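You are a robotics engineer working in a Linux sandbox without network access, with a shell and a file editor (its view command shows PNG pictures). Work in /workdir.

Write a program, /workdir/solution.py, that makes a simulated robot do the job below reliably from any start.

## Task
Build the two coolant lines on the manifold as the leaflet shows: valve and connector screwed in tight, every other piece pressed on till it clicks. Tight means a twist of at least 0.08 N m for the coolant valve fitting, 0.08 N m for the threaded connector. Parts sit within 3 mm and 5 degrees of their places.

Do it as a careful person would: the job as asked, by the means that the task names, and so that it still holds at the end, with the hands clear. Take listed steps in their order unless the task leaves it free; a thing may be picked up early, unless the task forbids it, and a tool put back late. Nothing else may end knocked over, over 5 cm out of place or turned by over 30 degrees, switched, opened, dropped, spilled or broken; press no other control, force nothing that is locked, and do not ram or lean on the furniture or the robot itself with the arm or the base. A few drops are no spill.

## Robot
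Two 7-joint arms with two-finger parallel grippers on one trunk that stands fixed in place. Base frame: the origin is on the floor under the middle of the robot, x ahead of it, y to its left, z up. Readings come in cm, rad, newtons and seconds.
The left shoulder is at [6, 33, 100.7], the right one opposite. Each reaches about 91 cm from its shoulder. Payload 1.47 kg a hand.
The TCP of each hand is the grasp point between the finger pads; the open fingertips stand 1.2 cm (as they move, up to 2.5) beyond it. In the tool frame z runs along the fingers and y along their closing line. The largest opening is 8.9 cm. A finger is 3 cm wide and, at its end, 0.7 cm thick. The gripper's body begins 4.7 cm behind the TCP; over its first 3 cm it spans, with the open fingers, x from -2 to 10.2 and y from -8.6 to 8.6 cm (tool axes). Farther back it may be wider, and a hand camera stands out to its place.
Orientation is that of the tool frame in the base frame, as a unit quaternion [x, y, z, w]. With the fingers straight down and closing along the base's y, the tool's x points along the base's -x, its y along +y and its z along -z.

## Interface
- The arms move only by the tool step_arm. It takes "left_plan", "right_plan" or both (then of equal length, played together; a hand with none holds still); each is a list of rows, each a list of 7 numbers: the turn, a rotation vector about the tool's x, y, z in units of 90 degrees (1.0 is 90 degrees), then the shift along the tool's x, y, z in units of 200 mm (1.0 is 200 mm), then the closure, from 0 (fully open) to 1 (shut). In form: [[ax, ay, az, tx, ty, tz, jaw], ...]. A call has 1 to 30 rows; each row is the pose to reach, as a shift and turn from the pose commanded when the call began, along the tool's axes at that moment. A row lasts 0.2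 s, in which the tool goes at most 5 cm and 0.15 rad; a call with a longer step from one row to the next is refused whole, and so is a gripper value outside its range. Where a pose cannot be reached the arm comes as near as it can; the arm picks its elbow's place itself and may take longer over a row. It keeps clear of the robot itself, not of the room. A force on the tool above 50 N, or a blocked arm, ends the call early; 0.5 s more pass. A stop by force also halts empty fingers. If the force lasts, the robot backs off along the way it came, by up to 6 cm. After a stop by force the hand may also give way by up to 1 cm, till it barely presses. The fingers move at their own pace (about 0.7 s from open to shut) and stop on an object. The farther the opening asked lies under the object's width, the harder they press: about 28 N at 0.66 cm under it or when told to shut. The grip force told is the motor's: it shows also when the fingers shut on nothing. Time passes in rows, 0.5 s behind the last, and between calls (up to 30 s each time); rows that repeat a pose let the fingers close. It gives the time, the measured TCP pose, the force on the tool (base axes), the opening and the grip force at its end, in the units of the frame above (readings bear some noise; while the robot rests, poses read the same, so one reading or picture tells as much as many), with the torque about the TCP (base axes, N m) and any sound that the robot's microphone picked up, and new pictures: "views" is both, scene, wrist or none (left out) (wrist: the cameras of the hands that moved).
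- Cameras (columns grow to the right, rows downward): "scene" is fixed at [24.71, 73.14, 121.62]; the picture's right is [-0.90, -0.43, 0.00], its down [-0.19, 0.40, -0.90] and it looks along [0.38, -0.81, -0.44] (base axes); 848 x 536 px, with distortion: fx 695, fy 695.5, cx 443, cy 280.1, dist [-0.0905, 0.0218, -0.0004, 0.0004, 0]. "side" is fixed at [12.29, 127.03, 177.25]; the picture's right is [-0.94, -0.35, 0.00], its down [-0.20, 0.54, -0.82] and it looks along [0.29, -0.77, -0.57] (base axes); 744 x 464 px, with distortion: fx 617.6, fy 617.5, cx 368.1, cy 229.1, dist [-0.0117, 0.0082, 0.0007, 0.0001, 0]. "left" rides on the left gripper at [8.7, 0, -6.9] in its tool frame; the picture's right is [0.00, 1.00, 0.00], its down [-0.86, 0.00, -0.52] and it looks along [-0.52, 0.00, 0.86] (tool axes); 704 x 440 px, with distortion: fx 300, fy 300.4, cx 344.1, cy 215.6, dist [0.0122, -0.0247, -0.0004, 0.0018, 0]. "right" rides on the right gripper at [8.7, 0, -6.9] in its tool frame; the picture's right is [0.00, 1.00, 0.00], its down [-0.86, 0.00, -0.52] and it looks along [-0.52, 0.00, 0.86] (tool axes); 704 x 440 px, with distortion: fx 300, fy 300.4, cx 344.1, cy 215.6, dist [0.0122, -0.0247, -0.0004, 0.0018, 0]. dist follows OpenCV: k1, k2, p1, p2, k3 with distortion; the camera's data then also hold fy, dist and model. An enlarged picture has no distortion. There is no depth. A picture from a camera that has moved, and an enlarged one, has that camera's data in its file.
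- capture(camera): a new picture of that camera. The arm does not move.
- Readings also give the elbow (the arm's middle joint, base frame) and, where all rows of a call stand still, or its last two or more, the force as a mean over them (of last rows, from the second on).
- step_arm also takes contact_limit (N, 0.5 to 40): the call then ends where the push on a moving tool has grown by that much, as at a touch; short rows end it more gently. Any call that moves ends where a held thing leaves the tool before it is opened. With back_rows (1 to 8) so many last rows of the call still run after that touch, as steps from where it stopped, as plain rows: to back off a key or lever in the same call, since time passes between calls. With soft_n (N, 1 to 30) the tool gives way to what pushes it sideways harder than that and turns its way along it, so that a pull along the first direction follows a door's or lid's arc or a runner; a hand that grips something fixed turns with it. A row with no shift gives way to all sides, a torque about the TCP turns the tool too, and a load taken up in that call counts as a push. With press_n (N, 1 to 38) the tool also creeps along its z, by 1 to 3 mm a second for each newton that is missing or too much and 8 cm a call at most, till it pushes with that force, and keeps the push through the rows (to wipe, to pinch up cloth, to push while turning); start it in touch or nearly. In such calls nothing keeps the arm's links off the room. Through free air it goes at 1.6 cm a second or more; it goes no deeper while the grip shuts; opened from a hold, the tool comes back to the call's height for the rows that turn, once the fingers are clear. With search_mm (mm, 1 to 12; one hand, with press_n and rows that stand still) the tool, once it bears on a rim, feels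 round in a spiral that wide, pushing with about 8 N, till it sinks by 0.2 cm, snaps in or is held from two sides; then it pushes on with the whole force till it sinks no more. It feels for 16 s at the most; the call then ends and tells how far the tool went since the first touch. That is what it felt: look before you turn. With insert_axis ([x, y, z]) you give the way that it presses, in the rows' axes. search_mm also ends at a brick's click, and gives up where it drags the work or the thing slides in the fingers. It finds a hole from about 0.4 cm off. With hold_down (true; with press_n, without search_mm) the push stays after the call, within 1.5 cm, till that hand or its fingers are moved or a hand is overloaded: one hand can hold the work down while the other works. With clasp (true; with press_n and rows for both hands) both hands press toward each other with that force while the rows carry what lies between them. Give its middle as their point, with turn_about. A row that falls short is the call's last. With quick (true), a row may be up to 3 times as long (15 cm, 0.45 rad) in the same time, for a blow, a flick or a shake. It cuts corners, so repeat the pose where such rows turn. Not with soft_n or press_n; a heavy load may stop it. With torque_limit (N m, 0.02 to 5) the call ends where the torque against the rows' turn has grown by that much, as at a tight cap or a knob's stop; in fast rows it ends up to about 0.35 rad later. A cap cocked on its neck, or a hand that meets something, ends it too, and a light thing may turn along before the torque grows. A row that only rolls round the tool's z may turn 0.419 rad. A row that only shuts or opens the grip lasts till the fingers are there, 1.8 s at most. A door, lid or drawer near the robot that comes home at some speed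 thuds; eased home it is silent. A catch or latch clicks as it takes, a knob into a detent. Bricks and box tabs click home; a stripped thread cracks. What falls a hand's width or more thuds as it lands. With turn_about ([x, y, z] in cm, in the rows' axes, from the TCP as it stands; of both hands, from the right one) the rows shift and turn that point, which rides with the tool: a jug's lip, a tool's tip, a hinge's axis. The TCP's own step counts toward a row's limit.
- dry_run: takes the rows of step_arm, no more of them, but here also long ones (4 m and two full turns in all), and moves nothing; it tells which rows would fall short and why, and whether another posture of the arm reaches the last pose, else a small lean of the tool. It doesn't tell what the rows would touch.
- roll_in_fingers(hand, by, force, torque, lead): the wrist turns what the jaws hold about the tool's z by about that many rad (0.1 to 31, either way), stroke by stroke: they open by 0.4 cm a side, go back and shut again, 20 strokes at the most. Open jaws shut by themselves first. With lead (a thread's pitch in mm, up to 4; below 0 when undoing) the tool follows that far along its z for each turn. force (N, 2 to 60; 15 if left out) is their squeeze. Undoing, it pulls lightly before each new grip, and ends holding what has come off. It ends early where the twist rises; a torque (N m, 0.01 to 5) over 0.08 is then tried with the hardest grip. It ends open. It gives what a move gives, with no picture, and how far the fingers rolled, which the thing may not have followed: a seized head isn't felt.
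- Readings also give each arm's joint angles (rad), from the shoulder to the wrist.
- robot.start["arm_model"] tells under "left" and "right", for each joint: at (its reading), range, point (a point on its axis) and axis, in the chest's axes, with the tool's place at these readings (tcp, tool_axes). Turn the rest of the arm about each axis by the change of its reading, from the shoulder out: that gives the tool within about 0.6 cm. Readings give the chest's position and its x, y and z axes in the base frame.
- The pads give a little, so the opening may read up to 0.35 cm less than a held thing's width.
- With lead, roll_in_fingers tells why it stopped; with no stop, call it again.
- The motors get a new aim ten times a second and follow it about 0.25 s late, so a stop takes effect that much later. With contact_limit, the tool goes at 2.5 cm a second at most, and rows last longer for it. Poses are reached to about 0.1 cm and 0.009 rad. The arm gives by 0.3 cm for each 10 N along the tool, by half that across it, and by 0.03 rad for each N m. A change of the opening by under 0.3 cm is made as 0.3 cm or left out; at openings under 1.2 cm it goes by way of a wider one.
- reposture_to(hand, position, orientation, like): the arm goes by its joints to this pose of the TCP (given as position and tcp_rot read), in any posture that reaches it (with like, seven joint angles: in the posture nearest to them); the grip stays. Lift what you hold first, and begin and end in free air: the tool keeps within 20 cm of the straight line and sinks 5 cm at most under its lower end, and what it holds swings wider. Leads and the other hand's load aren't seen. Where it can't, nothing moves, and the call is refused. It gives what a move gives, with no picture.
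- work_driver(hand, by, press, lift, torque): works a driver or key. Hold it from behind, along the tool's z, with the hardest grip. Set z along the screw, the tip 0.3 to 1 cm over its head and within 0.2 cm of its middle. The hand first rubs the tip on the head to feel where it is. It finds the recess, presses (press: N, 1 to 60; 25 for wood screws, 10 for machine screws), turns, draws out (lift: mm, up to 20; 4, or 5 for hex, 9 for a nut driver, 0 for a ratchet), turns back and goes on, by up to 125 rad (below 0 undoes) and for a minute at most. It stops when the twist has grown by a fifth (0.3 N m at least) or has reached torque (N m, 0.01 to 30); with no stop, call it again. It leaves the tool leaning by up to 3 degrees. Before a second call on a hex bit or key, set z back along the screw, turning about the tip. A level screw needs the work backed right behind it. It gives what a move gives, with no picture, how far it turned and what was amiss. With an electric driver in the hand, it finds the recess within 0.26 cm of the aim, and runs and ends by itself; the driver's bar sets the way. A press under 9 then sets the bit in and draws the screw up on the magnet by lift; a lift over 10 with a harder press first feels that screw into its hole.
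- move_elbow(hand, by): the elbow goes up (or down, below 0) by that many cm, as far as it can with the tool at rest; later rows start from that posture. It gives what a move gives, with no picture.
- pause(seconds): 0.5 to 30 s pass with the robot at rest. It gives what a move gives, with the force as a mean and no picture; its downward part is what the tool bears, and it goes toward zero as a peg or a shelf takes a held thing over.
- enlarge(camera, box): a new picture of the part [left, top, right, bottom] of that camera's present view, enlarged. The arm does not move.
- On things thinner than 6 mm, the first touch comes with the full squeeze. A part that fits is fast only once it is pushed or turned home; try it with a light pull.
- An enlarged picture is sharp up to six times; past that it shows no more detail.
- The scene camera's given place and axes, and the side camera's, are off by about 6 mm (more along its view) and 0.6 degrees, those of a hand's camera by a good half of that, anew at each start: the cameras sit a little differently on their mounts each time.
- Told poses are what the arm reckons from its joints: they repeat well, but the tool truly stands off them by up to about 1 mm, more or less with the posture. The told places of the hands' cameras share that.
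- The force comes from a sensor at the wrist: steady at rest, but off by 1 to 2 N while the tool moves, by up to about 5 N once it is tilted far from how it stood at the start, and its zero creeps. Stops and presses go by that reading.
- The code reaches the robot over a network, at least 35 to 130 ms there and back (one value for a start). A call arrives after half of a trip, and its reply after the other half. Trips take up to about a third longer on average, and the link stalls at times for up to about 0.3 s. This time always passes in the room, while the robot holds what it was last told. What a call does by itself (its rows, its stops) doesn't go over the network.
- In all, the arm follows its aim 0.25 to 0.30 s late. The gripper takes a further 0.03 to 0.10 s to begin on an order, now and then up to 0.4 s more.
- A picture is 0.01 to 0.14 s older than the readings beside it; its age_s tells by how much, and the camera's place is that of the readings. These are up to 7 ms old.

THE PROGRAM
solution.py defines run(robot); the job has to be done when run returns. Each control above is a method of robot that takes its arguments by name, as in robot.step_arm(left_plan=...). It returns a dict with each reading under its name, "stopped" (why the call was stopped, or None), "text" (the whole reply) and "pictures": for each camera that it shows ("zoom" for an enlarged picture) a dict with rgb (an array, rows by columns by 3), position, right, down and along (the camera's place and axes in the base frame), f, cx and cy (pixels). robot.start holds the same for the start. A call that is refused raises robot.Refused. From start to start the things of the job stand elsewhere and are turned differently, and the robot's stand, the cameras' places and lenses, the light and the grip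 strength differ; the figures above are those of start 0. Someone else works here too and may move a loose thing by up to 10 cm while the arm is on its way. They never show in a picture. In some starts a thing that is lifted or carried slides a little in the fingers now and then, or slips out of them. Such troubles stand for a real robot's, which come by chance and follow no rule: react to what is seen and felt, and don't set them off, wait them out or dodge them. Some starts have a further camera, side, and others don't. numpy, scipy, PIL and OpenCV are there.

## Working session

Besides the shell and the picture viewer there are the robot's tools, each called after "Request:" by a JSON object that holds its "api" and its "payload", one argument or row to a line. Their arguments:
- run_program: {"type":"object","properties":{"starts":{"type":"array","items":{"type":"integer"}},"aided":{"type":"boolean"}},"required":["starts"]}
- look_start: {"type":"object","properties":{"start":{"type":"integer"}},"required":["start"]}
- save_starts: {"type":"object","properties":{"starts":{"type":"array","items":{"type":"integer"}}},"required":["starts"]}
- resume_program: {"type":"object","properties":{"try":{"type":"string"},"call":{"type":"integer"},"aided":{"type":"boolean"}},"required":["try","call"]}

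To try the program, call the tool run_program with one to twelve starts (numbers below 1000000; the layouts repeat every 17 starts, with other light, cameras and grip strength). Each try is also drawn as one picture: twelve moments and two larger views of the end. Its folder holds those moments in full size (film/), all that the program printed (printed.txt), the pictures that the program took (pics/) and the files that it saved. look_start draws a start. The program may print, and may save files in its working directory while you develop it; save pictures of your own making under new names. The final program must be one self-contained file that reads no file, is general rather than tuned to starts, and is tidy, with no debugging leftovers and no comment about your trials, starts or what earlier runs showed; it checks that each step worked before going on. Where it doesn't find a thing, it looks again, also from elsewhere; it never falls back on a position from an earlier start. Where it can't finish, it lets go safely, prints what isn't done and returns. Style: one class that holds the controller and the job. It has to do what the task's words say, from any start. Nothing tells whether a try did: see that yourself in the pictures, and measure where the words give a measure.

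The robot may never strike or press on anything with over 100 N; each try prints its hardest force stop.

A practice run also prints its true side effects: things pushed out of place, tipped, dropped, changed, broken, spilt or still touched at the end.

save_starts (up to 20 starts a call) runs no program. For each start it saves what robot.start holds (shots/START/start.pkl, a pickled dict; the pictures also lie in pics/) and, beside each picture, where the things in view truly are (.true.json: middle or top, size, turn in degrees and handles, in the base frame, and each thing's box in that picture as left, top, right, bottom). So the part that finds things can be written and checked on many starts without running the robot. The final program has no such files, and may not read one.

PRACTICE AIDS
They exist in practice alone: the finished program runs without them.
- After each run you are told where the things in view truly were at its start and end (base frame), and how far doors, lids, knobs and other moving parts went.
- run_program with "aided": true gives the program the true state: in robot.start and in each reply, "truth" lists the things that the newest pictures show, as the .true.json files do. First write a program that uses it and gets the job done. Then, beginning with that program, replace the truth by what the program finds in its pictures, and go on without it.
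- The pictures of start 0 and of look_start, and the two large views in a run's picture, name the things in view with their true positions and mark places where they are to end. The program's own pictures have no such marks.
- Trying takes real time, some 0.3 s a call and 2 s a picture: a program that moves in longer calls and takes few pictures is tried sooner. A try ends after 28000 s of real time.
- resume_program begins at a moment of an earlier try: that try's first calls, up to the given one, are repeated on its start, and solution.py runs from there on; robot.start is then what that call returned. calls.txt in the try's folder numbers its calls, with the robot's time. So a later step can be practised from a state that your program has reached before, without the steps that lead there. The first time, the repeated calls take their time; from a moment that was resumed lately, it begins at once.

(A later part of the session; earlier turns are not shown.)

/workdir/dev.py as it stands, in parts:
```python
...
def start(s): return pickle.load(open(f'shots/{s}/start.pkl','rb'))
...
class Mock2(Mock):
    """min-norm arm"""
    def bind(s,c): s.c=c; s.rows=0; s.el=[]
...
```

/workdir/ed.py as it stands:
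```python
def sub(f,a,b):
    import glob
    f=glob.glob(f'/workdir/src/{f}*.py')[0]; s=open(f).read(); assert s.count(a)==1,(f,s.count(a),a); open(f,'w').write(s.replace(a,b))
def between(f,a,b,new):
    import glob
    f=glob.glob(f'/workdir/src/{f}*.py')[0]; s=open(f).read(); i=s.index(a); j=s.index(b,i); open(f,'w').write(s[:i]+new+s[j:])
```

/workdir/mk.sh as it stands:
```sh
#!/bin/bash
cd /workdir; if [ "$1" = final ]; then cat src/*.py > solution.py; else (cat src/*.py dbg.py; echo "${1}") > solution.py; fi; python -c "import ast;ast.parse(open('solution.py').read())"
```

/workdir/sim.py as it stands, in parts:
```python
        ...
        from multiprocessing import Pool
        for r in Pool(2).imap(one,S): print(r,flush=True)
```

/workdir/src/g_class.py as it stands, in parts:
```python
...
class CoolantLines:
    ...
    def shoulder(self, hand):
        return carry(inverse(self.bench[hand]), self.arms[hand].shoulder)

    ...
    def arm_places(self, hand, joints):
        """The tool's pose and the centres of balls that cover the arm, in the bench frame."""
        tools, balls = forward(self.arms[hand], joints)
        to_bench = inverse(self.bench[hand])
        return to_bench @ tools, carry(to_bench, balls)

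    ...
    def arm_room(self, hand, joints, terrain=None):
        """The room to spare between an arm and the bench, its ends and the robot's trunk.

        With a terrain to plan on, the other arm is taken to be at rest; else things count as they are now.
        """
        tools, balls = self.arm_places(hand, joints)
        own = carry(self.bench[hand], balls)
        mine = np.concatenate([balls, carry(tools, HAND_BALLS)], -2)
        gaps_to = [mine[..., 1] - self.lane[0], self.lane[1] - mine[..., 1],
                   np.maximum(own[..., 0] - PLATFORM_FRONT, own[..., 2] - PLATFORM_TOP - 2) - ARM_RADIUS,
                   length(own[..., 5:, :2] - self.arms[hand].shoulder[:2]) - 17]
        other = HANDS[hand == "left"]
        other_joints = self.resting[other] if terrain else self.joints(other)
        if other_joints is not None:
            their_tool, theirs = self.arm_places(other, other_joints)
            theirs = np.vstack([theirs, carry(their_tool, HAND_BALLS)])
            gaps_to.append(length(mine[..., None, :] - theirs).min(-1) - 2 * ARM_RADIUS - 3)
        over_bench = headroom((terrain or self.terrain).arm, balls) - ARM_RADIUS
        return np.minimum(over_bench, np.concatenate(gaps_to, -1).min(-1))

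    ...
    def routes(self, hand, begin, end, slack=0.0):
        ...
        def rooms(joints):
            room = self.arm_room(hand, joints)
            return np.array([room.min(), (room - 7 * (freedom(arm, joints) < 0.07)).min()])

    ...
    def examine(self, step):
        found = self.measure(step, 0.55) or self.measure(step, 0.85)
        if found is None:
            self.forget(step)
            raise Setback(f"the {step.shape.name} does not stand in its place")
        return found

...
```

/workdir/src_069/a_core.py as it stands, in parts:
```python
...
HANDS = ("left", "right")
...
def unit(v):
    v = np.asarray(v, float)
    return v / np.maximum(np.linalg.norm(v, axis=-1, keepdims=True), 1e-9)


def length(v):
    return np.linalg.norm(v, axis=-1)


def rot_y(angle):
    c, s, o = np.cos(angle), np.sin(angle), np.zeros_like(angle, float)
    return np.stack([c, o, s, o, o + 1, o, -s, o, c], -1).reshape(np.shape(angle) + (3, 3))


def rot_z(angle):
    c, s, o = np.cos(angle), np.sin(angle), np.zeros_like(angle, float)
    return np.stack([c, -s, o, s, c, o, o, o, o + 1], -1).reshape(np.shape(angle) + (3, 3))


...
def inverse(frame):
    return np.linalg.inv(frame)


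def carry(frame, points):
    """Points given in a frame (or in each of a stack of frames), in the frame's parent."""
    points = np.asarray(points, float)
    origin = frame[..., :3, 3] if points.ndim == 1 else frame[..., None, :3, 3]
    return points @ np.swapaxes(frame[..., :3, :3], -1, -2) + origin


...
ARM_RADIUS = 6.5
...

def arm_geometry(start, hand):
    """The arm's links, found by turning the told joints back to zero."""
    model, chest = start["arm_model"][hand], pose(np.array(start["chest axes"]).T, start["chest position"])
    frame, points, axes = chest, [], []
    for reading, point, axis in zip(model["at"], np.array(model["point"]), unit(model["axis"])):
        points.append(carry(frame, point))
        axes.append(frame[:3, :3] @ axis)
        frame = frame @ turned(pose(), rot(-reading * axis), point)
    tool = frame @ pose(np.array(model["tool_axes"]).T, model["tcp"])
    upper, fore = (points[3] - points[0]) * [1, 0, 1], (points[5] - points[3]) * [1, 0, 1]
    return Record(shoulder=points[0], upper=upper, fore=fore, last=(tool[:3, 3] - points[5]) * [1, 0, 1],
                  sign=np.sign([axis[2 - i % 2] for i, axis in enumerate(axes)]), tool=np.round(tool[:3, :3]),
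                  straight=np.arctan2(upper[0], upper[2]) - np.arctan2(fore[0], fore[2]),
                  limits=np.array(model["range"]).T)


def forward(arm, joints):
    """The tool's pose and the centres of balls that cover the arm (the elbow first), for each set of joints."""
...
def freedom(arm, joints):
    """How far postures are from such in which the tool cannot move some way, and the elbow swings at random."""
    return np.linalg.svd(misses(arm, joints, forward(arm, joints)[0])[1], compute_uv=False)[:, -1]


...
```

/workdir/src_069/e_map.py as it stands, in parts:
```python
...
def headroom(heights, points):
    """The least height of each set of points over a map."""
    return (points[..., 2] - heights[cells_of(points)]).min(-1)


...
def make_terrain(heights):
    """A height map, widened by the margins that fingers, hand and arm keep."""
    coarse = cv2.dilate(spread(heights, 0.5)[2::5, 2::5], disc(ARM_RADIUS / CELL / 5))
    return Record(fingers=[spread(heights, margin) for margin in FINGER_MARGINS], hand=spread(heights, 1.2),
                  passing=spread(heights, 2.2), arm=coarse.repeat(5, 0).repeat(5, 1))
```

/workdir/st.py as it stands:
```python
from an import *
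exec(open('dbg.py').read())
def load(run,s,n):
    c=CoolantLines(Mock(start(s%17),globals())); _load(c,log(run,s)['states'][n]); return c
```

View /workdir/runs/072_start98/film.png

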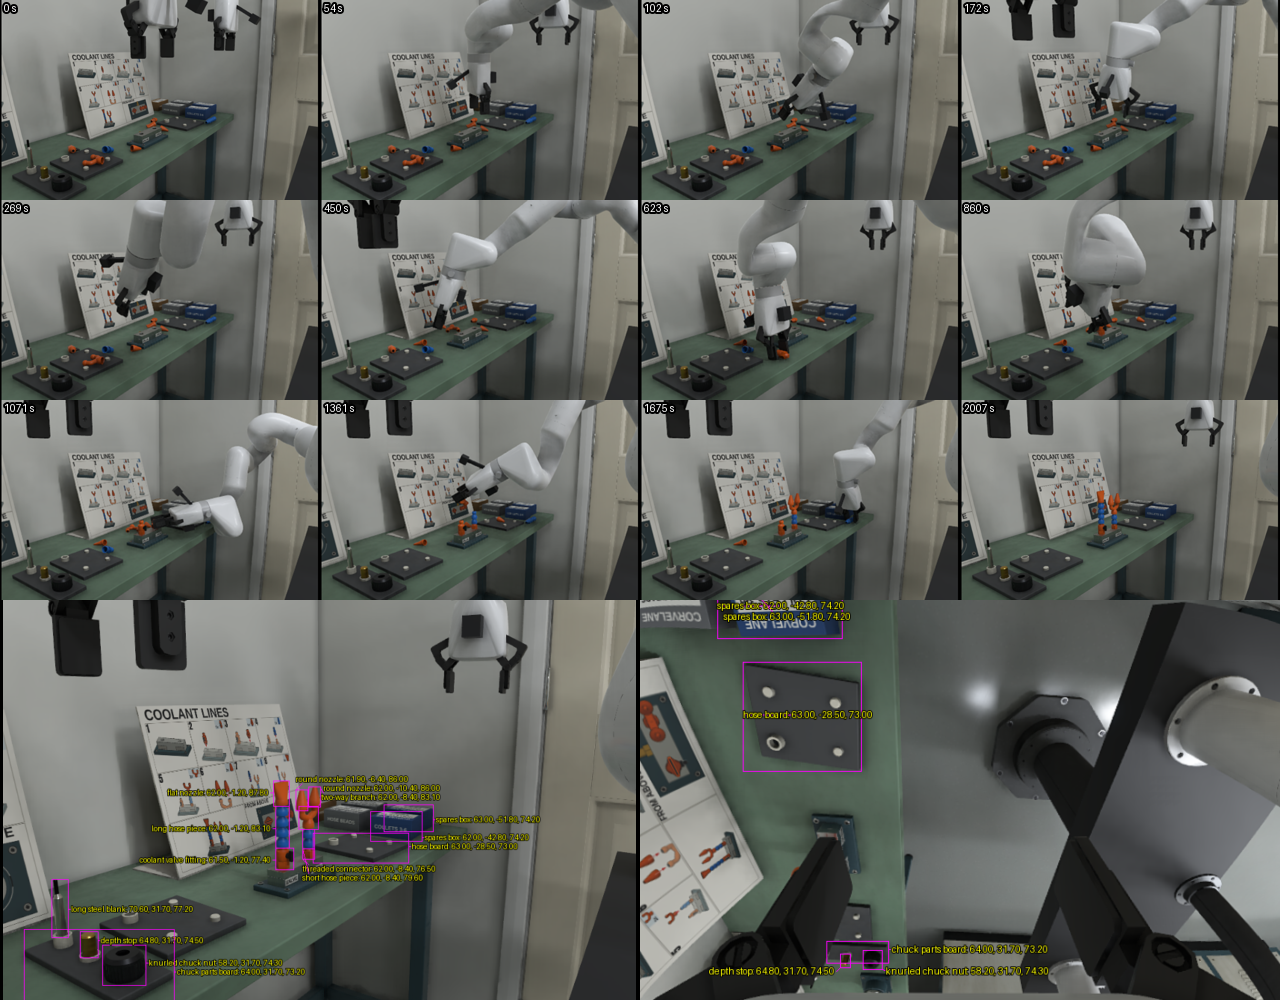

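```bash
cd /workdir && grep -n "ARM_RADIUS =\|ARM_RADIUS,\|HAND_BALLS =" src/*.py; cat > z11.py <<'E'
from st import *
import re
np.set_printoptions(precision=1,suppress=True,linewidth=200)
rows=[]
for run,S in ((68,range(76,88)),(72,range(88,100))):
  for s in S:
    L=log(run,s)
    if not L['snaps']: continue
    bench=L['snaps'][0][2]; st=start(s%17); arms={h:arm_geometry(st,h) for h in HANDS}
    for l in open(f'runs/{run:03d}_start{s}/trace.txt'):
        m=re.match(r'\[(\d+)\] +(step|go) ([lr]).* q\[(.*?)\]',l)
        if not m: continue
        h='left' if m[3]=='l' else 'right'; q=np.array(m[4].split(),float); arm=arms[h]; qq=q*arm.sign
        fore=rot_z(qq[0])@rot_y(qq[1])@rot_z(qq[2])@rot_y(qq[3]); ax=(fore@rot_z(qq[4]))[:,1]
        b=forward(arm,q)[1]; P=carry(inverse(bench[h]),np.array([b[5],b[5]+7.5*ax,b[5]-7.5*ax,b[0]]))
        d=np.hypot(np.maximum(0,-12.3-P[:3,0]),np.maximum(0,P[:3,2]))
        rows.append((s,int(m[1]),h,'leant' in l,d,P[3]))
for r in rows:
    if r[3]: print('LEAN',r)
for k in range(3):
    seen=set(); print('min',k)
    for r in sorted(rows,key=lambda r:r[4][k]):
        if (r[0],r[1]//40) not in seen and len(seen)<7: seen.add((r[0],r[1]//40)); print('  ',r)
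seen=set(); print('elbow y')
for r in sorted(rows,key=lambda r:r[5][1]):
    if (r[0],r[1]//40) not in seen and len(seen)<12: seen.add((r[0],r[1]//40)); print('  ',r)
E
python z11.py
```

```text
src/a_core.py:102:ARM_RADIUS = 6.5
src/a_core.py:103:HAND_BALLS = np.array([(0, 0, -10), (5, 0, -8), (0, 0, -2)])
src/g_class.py:218:                   np.maximum(own[..., 0] - PLATFORM_FRONT, own[..., 2] - PLATFORM_TOP - 2) - ARM_RADIUS,
LEAN (82, 361, 'left', True, array([ 7.2,  2.1, 12.4]), array([-32.2,  34.9,  28.8]))
LEAN (95, 1421, 'right', True, array([58.9, 62.2, 56.3]), array([-66.6, -44.1,  57.4]))
LEAN (95, 1422, 'right', True, array([59.4, 62.8, 56.7]), array([-66. , -43.5,  57.6]))
LEAN (98, 456, 'right', True, array([ 8.1, 13.3,  3.5]), array([-28.9, -39.9,  33.2]))
min 0
   (82, 361, 'left', True, array([ 7.2,  2.1, 12.4]), array([-32.2,  34.9,  28.8]))
   (96, 535, 'right', False, array([ 7.4, 12.2,  4.4]), array([-29.6, -21.6,  36.3]))
   (82, 359, 'left', False, array([ 7.7,  2.7, 13. ]), array([-32.3,  35.1,  30.6]))
   (98, 456, 'right', True, array([ 8.1, 13.3,  3.5]), array([-28.9, -39.9,  33.2]))
   (99, 572, 'left', False, array([ 8.3,  3.4, 13.3]), array([-32. ,  34.2,  29.5]))
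   (98, 548, 'right', False, array([ 8.8, 14.1,  3.6]), array([-27.3, -32.1,  36. ]))
   (99, 716, 'right', False, array([ 9. , 14.1,  3.8]), array([-31.8, -34.7,  33. ]))
min 1
   (82, 361, 'left', True, array([ 7.2,  2.1, 12.4]), array([-32.2,  34.9,  28.8]))
   (82, 359, 'left', False, array([ 7.7,  2.7, 13. ]), array([-32.3,  35.1,  30.6]))
   (84, 957, 'left', False, array([ 9.2,  3.2, 15.2]), array([-26.5,  34.3,  32.5]))
   (99, 572, 'left', False, array([ 8.3,  3.4, 13.3]), array([-32. ,  34.2,  29.5]))
   (84, 960, 'left', False, array([ 9.5,  3.7, 15.5]), array([-26.5,  34. ,  32.5]))
   (76, 412, 'right', False, array([13.1,  8.3, 17.8]), array([-33.2,  -9.9,  34.5]))
   (84, 1007, 'left', False, array([13.3,  8.4, 18.3]), array([-28.7,  34.6,  40.4]))
min 2
   (98, 456, 'right', True, array([ 8.1, 13.3,  3.5]), array([-28.9, -39.9,  33.2]))
   (98, 548, 'right', False, array([ 8.8, 14.1,  3.6]), array([-27.3, -32.1,  36. ]))
   (99, 716, 'right', False, array([ 9. , 14.1,  3.8]), array([-31.8, -34.7,  33. ]))
   (83, 530, 'right', False, array([ 9. , 14.1,  4. ]), array([-32.1, -34.1,  34.2]))
   (79, 664, 'right', False, array([ 9.5, 14.8,  4.2]), array([-27.1, -36. ,  35. ]))
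   (96, 535, 'right', False, array([ 7.4, 12.2,  4.4]), array([-29.6, -21.6,  36.3]))
   (96, 609, 'right', False, array([ 9.8, 15.1,  5.2]), array([-26.6, -38.7,  30.2]))
elbow y
   (95, 1421, 'right', True, array([58.9, 62.2, 56.3]), array([-66.6, -44.1,  57.4]))
   (85, 3, 'right', False, array([55.8, 56.9, 55. ]), array([-54.7, -42.4,  58.1]))
   (86, 3, 'right', False, array([66.3, 67.9, 64.9]), array([-65. , -42.3,  58. ]))
   (96, 3, 'right', False, array([57.4, 58.6, 56.5]), array([-53.8, -41.8,  57.3]))
   (95, 3, 'right', False, array([58.3, 58.9, 57.8]), array([-61.2, -41.8,  58.3]))
   (82, 188, 'right', False, array([31.1, 33.5, 28.7]), array([-37.5, -41.6,  46.9]))
   (83, 3, 'right', False, array([57.5, 58.8, 56.5]), array([-61.2, -41.4,  58.3]))
   (82, 311, 'right', False, array([33.6, 32.7, 34.5]), array([-36.7, -41.4,  45.8]))
   (96, 775, 'right', False, array([59.3, 59.7, 58.9]), array([-61.8, -41.3,  56.8]))
   (81, 911, 'right', False, array([32.6, 31.8, 33.4]), array([-38.1, -41.2,  48.7]))
   (87, 3, 'right', False, array([60.5, 61.5, 59.6]), array([-59.8, -41.1,  57.2]))
   (96, 147, 'right', False, array([59.6, 60.1, 59.2]), array([-61.7, -40.9,  57. ]))
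```

```bash
cd /workdir; grep -n "def make_terrain" -B22 -A22 src/e_map.py; grep -n "balls\|\[1\]\[" src/*.py | cut -c1-150; ls /tmp/sv*.pkl | wc -l; cat > z12.py <<'E'
from st import *
np.set_printoptions(precision=2,suppress=True,linewidth=200)
c=load(72,95,1412); c.robot=M=Mock2(start(95%17),globals()); M.bind(c)
def go_along(h,way):
    print('way',len(way))
    for q in way[::2]:
        T,b=c.arm_places(h,q); print('  ',q,T[:3,3],'room',round(float(c.arm_room(h,q)),1),'free',round(float(freedom(c.arms[h],q[None])[0]),2),'elbow',b[0])
    raise SystemExit
c.go_along=go_along
c.grip=lambda h,o:None
c.examine(c.steps[-1])
E
python z12.py
```

```text
144-    """The heights of the bare bench, boards and manifold, and of all that stands there besides the parts."""
145-    area = (BACK > front) & (BACK < back)
146-    boards = find_boards(views, area)
147-    base = boards * BOARD_TOP
148-    for low, high in MANIFOLD_BOXES:
149-        within = (FLOOR[..., :2] > np.subtract(low[:2], 0.05)) & (FLOOR[..., :2] < np.add(high[:2], 0.05))
150-        base[within.all(-1)] = high[2]
151-    heights = cut_to_labels(views, carve(views, base, boards, parts), area)
152-    heights[boards & (BESIDE > 30) & (heights > BOARD_TOP + 1)] = TALLEST  # Tools of bright steel mirror the bench.
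153-    heights = np.where(BACK > back - 0.9, np.maximum(base, 0.4 + (BACK - back) * LEAFLET_SLOPE), heights)
154-    heights = np.where(BACK < front + 0.7, np.where(BACK < front - 0.5, VOID, base), heights)
155-    return heights.astype(np.float32)
156-
157-
158-def with_parts(ground, parts):
159-    heights = ground.astype(np.float32)
160-    for part in parts:
161-        points = carry(part.frame, part.shape.skin)
162-        np.maximum.at(heights, cells_of(points), points[:, 2])
163-    return heights
164-
165-
166:def make_terrain(heights):
167-    """A height map, widened by the margins that fingers, hand and arm keep."""
168-    coarse = cv2.dilate(spread(heights, 0.5)[2::5, 2::5], disc(ARM_RADIUS / CELL / 5))
169-    return Record(fingers=[spread(heights, margin) for margin in FINGER_MARGINS], hand=spread(heights, 1.2),
170-                  passing=spread(heights, 2.2), arm=coarse.repeat(5, 0).repeat(5, 1))
171-
172-
src/a_core.py:145:    """The tool's pose and the centres of balls that cover the arm (the elbow first), for each set of joints."""
src/a_core.py:152:    balls = [elbow] + [elbow + fore @ (arm.fore * [1, 1, share]) for share in (0.2, 0.45, 0.7, 0.85, 1)]
src/a_core.py:153:    balls += [wrist + last @ (arm.last * [1, 1, share]) for share in (0, 0.25)]
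src/a_core.py:154:    return pose(last @ rot_z(q[6]) @ arm.tool, wrist + last @ arm.last), np.stack(balls, -2)
src/g_class.py:197:        """The tool's pose and the centres of balls that cover the arm, in the bench frame."""
src/g_class.py:198:        tools, balls = forward(self.arms[hand], joints)
src/g_class.py:200:        return to_bench @ tools, carry(to_bench, balls)
src/g_class.py:214:        tools, balls = self.arm_places(hand, joints)
src/g_class.py:215:        own = carry(self.bench[hand], balls)
src/g_class.py:216:        mine = np.concatenate([balls, carry(tools, HAND_BALLS)], -2)
src/g_class.py:226:        over_bench = headroom((terrain or self.terrain).arm, balls) - ARM_RADIUS
src/g_class.py:366:        heights = forward(arm, way)[1][:, 0, 2]
src/g_class.py:1111:        """How far the branch is turned, told from where its nozzles stand, as they hide its balls."""
17
way 54
   [ 0.88  0.99  0.11  1.29  1.23 -1.01 -0.81] [-1.66  3.49 23.85] room 12.5 free 0.24 elbow [-44.05 -16.8   40.42]
   [ 0.87  0.91  0.11  1.33  1.19 -1.02 -0.73] [-1.66  3.49 28.83] room 12.3 free 0.25 elbow [-44.6  -17.69  42.6 ]
   [ 0.87  0.85  0.11  1.34  1.15 -1.03 -0.65] [-1.66  3.49 33.81] room 11.9 free 0.26 elbow [-45.1  -18.46  44.21]
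   [ 0.83  0.69  0.14  1.51  1.13 -0.96 -0.61] [-2.36  2.35 35.99] room 14.4 free 0.27 elbow [-46.18 -21.01  47.9 ]
   [ 0.73  0.44  0.19  1.78  1.18 -0.74 -0.62] [-4.25 -0.57 35.99] room 13.6 free 0.2 elbow [-48.91 -26.05  53.  ]
   [ 0.67  0.27  0.2   1.85  1.45 -0.53 -0.83] [-6.02 -3.44 35.96] room 10.3 free 0.12 elbow [-51.62 -29.38  55.53]
   [ 0.63  0.23  0.21  1.8   1.74 -0.47 -1.12] [-6.86 -4.67 35.98] room 9.3 free 0.1 elbow [-52.27 -30.4   56.06]
   [ 0.54  0.22  0.28  1.73  2.01 -0.47 -1.42] [-7.46 -5.67 35.97] room 8.6 free 0.12 elbow [-52.1  -31.12  56.2 ]
   [ 0.41  0.2   0.37  1.69  2.25 -0.51 -1.72] [-8.51 -7.3  35.98] room 7.5 free 0.15 elbow [-52.15 -32.21  56.47]
   [ 0.28  0.09  0.43  1.77  2.45 -0.51 -2.  ] [-10.89 -11.    35.99] room 5.6 free 0.15 elbow [-54.59 -34.07  57.47]
   [ 0.21 -0.08  0.43  1.97  2.5  -0.43 -2.06] [-13.46 -15.04  35.98] room 4.1 free 0.11 elbow [-59.17 -35.57  58.31]
   [ 0.12 -0.16  0.56  2.1   2.25 -0.4  -1.76] [-14.36 -16.54  35.98] room 4.2 free 0.11 elbow [-61.58 -35.46  58.35]
   [-0.01 -0.22  0.73  2.22  2.02 -0.4  -1.47] [-14.95 -17.5   36.08] room 5.0 free 0.11 elbow [-63.57 -34.7   58.17]
   [-0.15 -0.28  0.89  2.32  1.81 -0.4  -1.17] [-15.46 -18.26  36.11] room 6.3 free 0.1 elbow [-65.45 -33.42  57.77]
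   [-0.28 -0.36  1.03  2.42  1.61 -0.41 -0.87] [-15.92 -18.91  36.05] room 7.9 free 0.09 elbow [-67.18 -31.8   57.13]
   [-0.09 -0.38  0.79  2.42  1.78 -0.3  -0.98] [-16.63 -20.    35.94] room 5.8 free 0.07 elbow [-68.23 -33.85  57.28]
   [-0.39 -0.63  1.01  2.51  1.73 -0.09 -0.72] [-17.29 -20.78  36.2 ] room 9.2 free 0.06 elbow [-73.27 -28.43  54.05]
   [-0.26 -0.64  0.85  2.57  1.7  -0.02 -0.57] [-18.01 -22.22  36.07] room 7.5 free 0.07 elbow [-74.23 -30.62  54.31]
   [-0.13 -0.64  0.7   2.63  1.47 -0.   -0.27] [-18.54 -23.02  35.99] room 6.7 free 0.08 elbow [-74.69 -32.98  54.66]
   [-0.22 -0.73  0.69  2.66  1.31  0.19  0.03] [-18.9  -23.62  36.21] room 5.8 free 0.18 elbow [-76.54 -31.33  53.19]
   [-0.34 -0.81  0.67  2.64  1.14  0.42  0.32] [-19.38 -24.36  36.14] room 5.1 free 0.3 elbow [-77.41 -29.04  51.84]
   [-0.45 -0.84  0.65  2.58  0.99  0.65  0.57] [-19.93 -25.15  36.  ] room 5.2 free 0.41 elbow [-76.88 -27.08  51.34]
   [-0.55 -0.82  0.64  2.48  0.85  0.87  0.78] [-20.55 -26.12  35.97] room 6.1 free 0.49 elbow [-75.24 -25.81  51.77]
   [-0.65 -0.75  0.66  2.34  0.72  1.08  0.97] [-21.06 -26.92  35.95] room 6.7 free 0.51 elbow [-72.55 -25.39  53.  ]
   [-0.75 -0.65  0.72  2.2   0.58  1.27  1.14] [-21.71 -27.94  35.94] room 5.9 free 0.5 elbow [-69.44 -25.69  54.39]
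   [-0.85 -0.56  0.79  2.06  0.44  1.45  1.29] [-22.79 -29.66  35.97] room 4.7 free 0.47 elbow [-66.44 -26.46  55.53]
   [-0.87 -0.59  0.74  2.1   0.39  1.5   1.26] [-25.06 -33.23  35.47] room 1.5 free 0.49 elbow [-66.79 -26.01  55.26]
```

```bash
cd /workdir && rm -rf src_070 && cp -r src src_070 && cat > z13.py <<'E'
from ed import *
sub('a','''    balls = [elbow] + [elbow + fore @ (arm.fore * [1, 1, share]) for share in (0.2, 0.45, 0.7, 0.85, 1)]
''','''    balls = [elbow] + [elbow + fore @ (arm.fore * [1, 1, share]) for share in (0.2, 0.45, 0.7, 0.85)]
    balls += [wrist + last[..., 1] * aside for aside in (-WRIST_BULGE, WRIST_BULGE)]
''')
sub('a','ARM_RADIUS = 6.5','ARM_RADIUS, WRIST_BULGE = 6.5, 3.5')
sub('g','length(own[..., 5:, :2] - self.arms[hand].shoulder[:2]) - 17]','length(own[..., 5:, :2] - self.arms[hand].shoulder[:2]) - 16]')
sub('g','(room - 7 * (freedom(arm, joints) < 0.07))','(room - 10 * (freedom(arm, joints) < 0.07))')
E
python z13.py; export OMP_NUM_THREADS=1 OPENBLAS_NUM_THREADS=1; timeout 570 python sim.py '[13,14,4,8,10,6,7,9,0,1,2,3,5,11,12,15,16]' > /tmp/sim1.txt 2>&1; cat /tmp/sim1.txt | cut -c1-330
```

```text
13 OK  rows3298 cpu84 y-37.7 free[0.04, 0.05, 0.05, 0.07, 0.07, 0.07] carry n350 high90 front3 mv:bra mv:rou mv:rou mv:val mv:con VAL CON SHO BRA ROU ROU LON FLA BRA ROU ROU FLA
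14 OK  rows3459 cpu112 y-40.8 free[0.02, 0.02, 0.02, 0.02, 0.03, 0.03] carry n358 high111 front6 mv:bra mv:fla mv:rou mv:rou mv:con VAL CON SHO BRA ROU ROU LON FLA BRA ROU ROU FLA
 4 OK  rows3381 cpu120 y-40.4 free[0.01, 0.01, 0.01, 0.02, 0.02, 0.02] carry n406 high164 front8 mv:bra mv:rou mv:rou mv:con mv:val VAL CON SHO BRA ROU ROU LON FLA BRA ROU ROU FLA
 8 OK  rows3861 cpu101 y-35.3 free[0.02, 0.04, 0.04, 0.05, 0.05, 0.05] carry n346 high79 front4 mv:val mv:rou mv:fla push:rou[0. 5.] push:rou[-1. -2.] mv:rou mv:con VAL CON SHO BRA ROU ROU LON FLA BRA ROU ROU FLA
10 OK  rows3451 cpu122 y-41.3 free[0.01, 0.02, 0.02, 0.02, 0.03, 0.04] carry n310 high98 front7 push:bra[-0. -8.] mv:bra mv:val push:con[ 3. -7.] mv:lon VAL CON SHO BRA ROU ROU LON FLA BRA ROU ROU FLA
```

```bash
cd /workdir && pkill -f sim.py; export OMP_NUM_THREADS=1 OPENBLAS_NUM_THREADS=1; (timeout 420 python sim.py 6 > /tmp/sim6.txt 2>&1 &); timeout 200 python sim.py 7 > /tmp/sim7.txt 2>&1; cat /tmp/sim6.txt /tmp/sim7.txt | cut -c1-300
```

```text
  move_aside branch [5. 4. 1.] False 0s
  uncover branch [5. 4. 1.] False 0s
  nudge branch [7. 2. 1.] True 12s
mv:bra[10. 11.  1.] 0s
  move_aside branch [10. 11.  1.] True 7s
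mv:fla[ 1. 24.  4.] 1s
  move_aside flat nozzle [ 1. 24.  4.] True 4s
mv:rou[  1. -17.   2.] 0s
  move_aside round nozzle [  1. -17.   2.] True 5s
mv:rou[ 2. 12.  1.] 0s
  move_aside round nozzle [ 2. 12.  1.] True 5s
mv:con[  0. -29.   1.] 0s
  move_aside connector [  0. -29.   1.] True 15s
VAL 8s
mv:con[-5. 12.  1.] 0s
  move_aside connector [-5. 12.  1.] True 17s
mv:bra[ -4. -20.   1.] 0s
  move_aside branch [ -4. -20.   1.] True 3s
mv:rou[-0. 22.  2.] 1s
  move_aside round nozzle [-0. 22.  2.] True 6s
mv:rou[ 10. -19.   2.] 0s
  move_aside round nozzle [ 10. -19.   2.] True 5s
mv:con[10. 12.  1.] 0s
  move_aside connector [10. 12.  1.] True 5s
mv:sho[13. 19.  1.] 0s
  move_aside short hose [13. 19.  1.] True 5s
VAL 9s
CON 6s
SHO 5s
BRA 3s
ROU 7s
ROU 5s
LON 7s
FLA 4s
BRA 1s
ROU 1s
ROU 1s
FLA 1s
 7 OK  rows3167 cpu79 y-36.0 free[0.0, 0.01, 0.01, 0.03, 0.03, 0.03] carry n333 high141 front5 mv:bra[ -4. -20.   1.]   move_aside branch [ -4. -20.   1.] True mv:rou[-0. 22.  2.]   move_aside round nozzle [-0. 22.  2.] True mv:rou[ 10. -19.   2.]   move_aside round nozzle [ 10. -19.   2.] True mv:c
```

```bash
cd /workdir && export OMP_NUM_THREADS=1 OPENBLAS_NUM_THREADS=1; timeout 150 python sim.py 9 > /tmp/sim9.txt 2>&1; tail -n +14 /tmp/sim6.txt | cut -c1-200; echo; grep -v move_aside /tmp/sim9.txt | cut -c1-200; grep -n "def upright_tools" -A42 src/f_grasp.py
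```

```text
VAL 8s
mv:con[-5. 12.  1.] 0s
  move_aside connector [-5. 12.  1.] True 17s
mv:con[  4. -29.   1.] 0s
  move_aside connector [  4. -29.   1.] True 15s
mv:con[-9. 14.  1.] 0s
  move_aside connector [-9. 14.  1.] True 15s
mv:con[  8. -29.   1.] 0s
  move_aside connector [  8. -29.   1.] True 15s
mv:con[11. -7.  1.] 0s
  move_aside connector [11. -7.  1.] True 17s
mv:con[ -4. -17.   2.] 0s
  move_aside connector [ -4. -17.   2.] True 14s
Setback: the fingers cannot get at the connector.
mv:con[ 0. 20.  2.] 2s
  move_aside connector [ 0. 20.  2.] True 16s

mv:fla[ -1. -21.   2.] 0s
mv:rou[-0. 22.  2.] 0s
mv:rou[10. 12.  1.] 0s
mv:con[ 12. -10.   1.] 0s
mv:bra[13.  5.  1.] 0s
VAL 8s
CON 5s
SHO 5s
BRA 3s
ROU 3s
ROU 6s
LON 6s
FLA 20s
BRA 1s
ROU 1s
ROU 1s
FLA 1s
162:def upright_tools(step, held, width, terrain, in_advance=False):
163-    """Tool poses that put a held part (its pose in the tool frame) on its place, each with its room to spare.
164-
165-    A plan made in advance needs wider margins, as the part never sits in the fingers quite as planned.
166-    """
167-    turns = np.radians([0, 180] if step.shape.wide else np.arange(0, 360, 15))
168-    foot = step.frame if step.below else shifted(step.frame, (THREAD_DEPTH - LEAD_IN) * Z)
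169-    tools = foot @ pose(rot_z(turns)) @ inverse(held)
170-    tools = tools[tools[:, 0, 2] > (-0.1 if in_advance else -0.3)]
171-    fingers, body = carry(tools, finger_sweep(round(width, 1))), carry(tools, hand_points(round(width + 1, 1))[1])
172-    finger_room, body_room = headroom(terrain.fingers[0], fingers), headroom(terrain.hand, body)
173-    least = np.minimum(finger_room, fingers[..., 2].min(1) - foot[2, 3] + 0.75)
174-    if step.shape is FLAT_NOZZLE:  # The pads slide past the bead below, which is no wider than the foot that they hold.
175-        least = finger_room = np.full(len(tools), 0.8)
176-    if in_advance:
177-        clear = (least > 0.35) & (body_room > 0.7)
178-    else:
179-        clear = (least > 0.1) & (headroom(terrain.fingers[3], body) > 0.2)
180-    spare = np.clip(body_room, -1, 2) / 4 + 0.5 * np.clip(finger_room, 0, 0.8)
181-    return list(zip(tools[clear], spare[clear]))
182-
183-
184-def free_spots(heights, shape):
185-    """Level places on the bench or a board with room all round for a part and the fingers, the roomiest first."""
186-    spots = []
187-    for level in (0.0, BOARD_TOP):
188-        room = cv2.distanceTransform((abs(heights - level) < 0.1).astype(np.uint8), cv2.DIST_L2, 5) * CELL
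189-        merit = (np.minimum(room - shape.radius, 3) + 0.4 * np.minimum(length(FLOOR * [1, 0.8, 0]), 14)
190-                 - 0.3 * np.maximum(0, abs(BACK - 2) - 6) - 0.2 * np.maximum(0, BESIDE - 20))
191-        merit[room < max(0.75 * shape.radius, 2.3)] = -np.inf
192-        for _ in range(6):
193-            cell = np.unravel_index(merit.argmax(), merit.shape)
194-            if np.isfinite(merit[cell]):
195-                spots.append((merit[cell], FLOOR[cell] + level * Z))
196-            merit[length(FLOOR - FLOOR[cell]) < 4] = -np.inf
197-    return [spot for _, spot in sorted(spots, key=lambda entry: -entry[0])]
198-
199-
200-def laid_down(shape, spot, heading, held):
201-    """The pose of a held part lying at a spot, rolled so that the tool points down as far as it can."""
202-    turns = lying(shape, heading) @ rot_z(np.radians([0, 180] if shape.wide else np.arange(0, 360, 5)))
203-    if shape is VALVE:  # Its handle comes to rest on the bench.
204-        turns = turns[turns[:, 2, 1] < 0.42]
```

```bash
cd /workdir && pkill -f sim.py; cp src_070/a_core.py src/a_core.py; cp src_070/g_class.py src/g_class.py; cat > z14.py <<'E'
from st import *
import re
np.set_printoptions(precision=1,suppress=True,linewidth=200)
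rows=[]
for run,S in ((68,range(76,88)),(72,range(88,100))):
  for s in S:
    L=log(run,s)
    if not L['snaps']: continue
    T=make_terrain(L['snaps'][0][0]); bench=L['snaps'][0][2]; st=start(s%17); arms={h:arm_geometry(st,h) for h in HANDS}
    on=False
    for l in open(f'runs/{run:03d}_start{s}/trace.txt'):
        on|='< survey' in l
        m=on and re.match(r'\[(\d+)\] +(step|go) ([lr]).* q\[(.*?)\]',l)
        if not m: continue
        h='left' if m[3]=='l' else 'right'; q=np.array(m[4].split(),float); arm=arms[h]
        b=carry(inverse(bench[h]),forward(arm,q)[1]); ax=unit(np.cross(b[6]-b[5],b[7]-b[6]))
        P=np.array([b[5]+7.5*ax,b[5]-7.5*ax]); k=P[:,2].argmin()
        rows.append((s,s%17,int(m[1]),h,'leant' in l,k,b[5],P[k],round(float(headroom(T.passing,P)),1),round(float(headroom(T.arm,b)-6.5),1)))
seen=set()
for r in sorted(rows,key=lambda r:np.hypot(max(0,-12.3-r[7][0]),max(0,r[7][2]))):
    if r[4] or ((r[0],r[2]//40) not in seen and len(seen)<28): seen.add((r[0],r[2]//40)); print('  ',*r)
E
python z14.py; grep -n "def headroom" -A6 src/*.py
```

```text
   82 14 361 left True 0 [-19.5  20.9  -0.8] [-14.4  26.   -2.7] -2.7 -0.9
   82 14 359 left False 0 [-20.   20.7   1. ] [-15.   25.9  -1. ] -1.0 0.8
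   84 16 957 left False 0 [-20.4  14.2   4.4] [-15.4  18.7   1. ] 51.0 4.3
   99 14 572 left False 0 [-20.6  19.8  -0.4] [-15.7  25.1  -2.6] 47.4 0.4
   98 13 456 right True 1 [-16.1 -20.1   7.2] [-12.4 -25.4   3.5] 3.5 0.7
   98 13 548 right False 1 [-20.6 -21.6   3.2] [-15.7 -27.    1.2] 51.2 2.8
   84 16 960 left False 0 [-20.9  14.2   4.1] [-15.9  18.6   0.7] 50.7 3.9
   99 14 716 right False 1 [-20.9 -21.5   2.3] [-16.  -26.9   0.7] 50.7 2.3
   83 15 530 right False 1 [-20.6 -21.5   3.5] [-15.7 -27.    2.1] 52.1 3.2
   79 11 664 right False 1 [-21.  -21.4   3.7] [-16.4 -26.7   1. ] 51.0 2.2
   96 11 609 right False 1 [-21.9 -18.3   2. ] [-17.5 -23.   -2. ] 48.0 2.1
   90 5 1023 right False 1 [-22.4 -18.5   4. ] [-18.  -23.6   0.7] 50.7 5.0
   87 2 478 right False 1 [-22.2 -19.5   4.6] [-18.  -24.7   1.3] 51.3 2.9
   99 14 720 right False 1 [-20.9 -21.6   6.7] [-16.  -27.    5.1] 55.1 6.6
   97 12 827 right False 1 [-23.2 -18.    5. ] [-19.  -22.8   1. ] 51.0 5.5
   98 13 774 right False 1 [-23.3 -18.7   6.3] [-19.2 -23.6   2.4] 52.4 6.6
   76 8 412 right False 0 [ -5.5 -13.   13.1] [-8.8 -8.2  8.3] 8.3 3.5
   84 16 1007 left False 0 [-21.9  20.1   9.2] [-17.4  25.6   6.6] 56.6 7.7
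   98 13 758 right False 1 [-23.4 -19.    8.4] [-19.4 -24.1   4.6] 54.6 8.6
   95 10 1075 right False 1 [-24.3 -15.6   3.5] [-20.9 -22.    1.8] 51.8 3.6
   95 10 1080 right False 1 [-24.6 -15.7   3.1] [-21.1 -22.1   1.4] 51.4 3.1
   85 0 995 right False 1 [-22.2   6.7  -0.2] [-21.3  -0.   -3.3] 46.7 1.6
   87 2 480 right False 1 [-22.2 -19.9  10.2] [-17.8 -25.1   7.2] 57.2 8.7
   95 10 1318 left False 1 [-22.1   5.4   2.9] [-21.4  -1.8   1. ] 51.0 5.4
   85 0 353 right False 1 [-24.7  -8.6   3.8] [-21.3 -15.1   2.4] 52.4 3.5
   95 10 997 right False 1 [-24.9 -15.8   3. ] [-21.6 -22.3   1.2] 51.2 2.6
   90 5 161 left False 1 [-12.7  27.3  11.4] [-16.4  21.3   8.8] 12.9 3.9
   96 11 1012 left False 1 [-19.7  18.3   7.6] [-19.8  10.9   6.3] 56.3 5.3
   95 10 1421 right True 1 [-38.9 -23.1  52.5] [-43.3 -20.8  46.9] 96.9 89.7
   95 10 1422 right True 1 [-38.9 -21.6  53.1] [-43.4 -19.4  47.5] 97.5 90.5
src/e_map.py:30:def headroom(heights, points):
src/e_map.py-31-    """The least height of each set of points over a map."""
src/e_map.py-32-    return (points[..., 2] - heights[cells_of(points)]).min(-1)
src/e_map.py-33-
src/e_map.py-34-
src/e_map.py-35-def flattened(view, image, level):
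src/e_map.py-36-    """An image as it falls on a level plane, in the cells of the map."""
```

```bash
cd /workdir && cat > z15.py <<'E'
from ed import *
sub('a','ARM_RADIUS = 6.5','ARM_RADIUS, HOUSING_REACH, HOUSING_RADIUS = 6.5, 7.5, 5.0')
sub('a','''def arm_geometry(''','''def wrist_housing(balls):
    """The ends of the housing that stands out along the axis of the wrist's bend, from the balls that cover an arm."""
    wrist, hub, flange = np.moveaxis(balls[..., 5:, :], -2, 0)
    aside = HOUSING_REACH * unit(np.cross(hub - wrist, flange - hub))
    return np.stack([wrist + aside, wrist - aside], -2)


def arm_geometry(''')
sub('g','''        over_bench = headroom((terrain or self.terrain).arm, balls) - ARM_RADIUS
''','''        over_bench = np.minimum(headroom((terrain or self.terrain).arm, balls) - ARM_RADIUS,
                                headroom((terrain or self.terrain).passing, wrist_housing(balls)) - HOUSING_RADIUS)
''')
sub('g','(room - 7 * (freedom(arm, joints) < 0.07))','(room - 10 * (freedom(arm, joints) < 0.07))')
E
python z15.py; awk 'length>120 {print FILENAME": "FNR}' src/*.py; grep -n "^def unit" -A3 src/a_core.py; sed -i 's/Pool(2).imap(one,S)/Pool(2).imap_unordered(one,S)/' sim.py; export OMP_NUM_THREADS=1 OPENBLAS_NUM_THREADS=1; timeout 400 python sim.py '[6,13,14,9,16,4]' 2>&1 | cut -c1-300
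```

```text
28:def unit(v):
29-    v = np.asarray(v, float)
30-    return v / np.maximum(np.linalg.norm(v, axis=-1, keepdims=True), 1e-9)
31-
13 OK  rows3291 cpu82 y-39.5 free[0.04, 0.05, 0.05, 0.07, 0.07, 0.07] carry n347 high91 front3 mv:bra mv:rou mv:rou mv:val mv:con VAL CON SHO BRA ROU ROU LON FLA BRA ROU ROU FLA
 6 OK  rows3369 cpu108 y-39.3 free[0.01, 0.02, 0.02, 0.02, 0.03, 0.03] carry n365 high139 front8 push:bra[ 2. -2.] mv:bra mv:fla mv:rou mv:rou VAL CON SHO mv:bra BRA ROU ROU LON FLA BRA ROU ROU FLA
14 OK  rows3447 cpu111 y-40.8 free[0.02, 0.02, 0.02, 0.02, 0.03, 0.03] carry n354 high111 front6 mv:bra mv:fla mv:rou mv:rou mv:con VAL CON SHO BRA ROU ROU LON FLA BRA ROU ROU FLA
 9 OK  rows3214 cpu88 y-37.0 free[0.01, 0.03, 0.03, 0.03, 0.04, 0.06] carry n380 high125 front5 mv:fla mv:rou mv:rou mv:con mv:bra VAL CON SHO BRA ROU ROU LON FLA BRA ROU ROU FLA
16 OK  rows3315 cpu91 y-38.4 free[0.05, 0.07, 0.08, 0.08, 0.08, 0.08] carry n355 high89 front10 mv:bra mv:fla mv:rou mv:con mv:rou mv:sho VAL CON SHO BRA ROU ROU LON FLA BRA ROU ROU FLA
 4 OK  rows3305 cpu97 y-38.4 free[0.01, 0.01, 0.01, 0.02, 0.02, 0.02] carry n412 high154 front8 mv:bra mv:rou mv:rou mv:con mv:val VAL CON SHO BRA ROU ROU LON FLA BRA ROU ROU FLA
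```

```bash
cd /workdir && rm -rf src_071 && cp -r src src_071 && ./mk.sh final && grep -c "" solution.py && tail -45 solution.py
```

```text
2458
            try:
                if self.setbacks:
                    remedy()
                action()
                return True
            except (Setback, ValueError, cv2.error) as setback:
                print(f"Setback: {setback}.")
        return False

    def prepare(self):
        if self.ends is None:
            self.find_bench()
        for hand in sorted(HANDS, key=lambda hand: -length(self.shoulder(hand))):
            if hand not in self.hands and length(self.shoulder(hand)[:2]) < 78:
                self.calibrate_hand(hand)
        if not self.hands:
            raise Setback("no camera could be calibrated")
        self.set_lane(1.0)
        self.survey()

    def build(self):
        """Carries out the steps, and at the end goes once more over the parts that later work may have turned."""
        self.persist(self.lay_out, self.recover)
        movable = [step for step in self.steps if step.shape.swivels or step.shape is BRANCH]
        for step in [step for step in self.steps if not step.done] + movable:
            if not self.persist(lambda: self.work_up_to(step), self.recover):
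                return

    def withdraw(self):
        if self.held or self.opening[self.active] == 0:
            self.clear_hand()
        for hand in HANDS:
            self.rest(hand)

    def run(self):
        if self.persist(self.prepare, lambda: self.active and self.clear_hand()):
            self.build()
        if self.active:
            self.persist(self.withdraw, self.clear_hand)
        undone = [step.shape.name for step in self.steps if not step.done]
        print("Not done: " + ", ".join(undone) if undone else "Both coolant lines are built.")


def run(robot):
    CoolantLines(robot).run()
```

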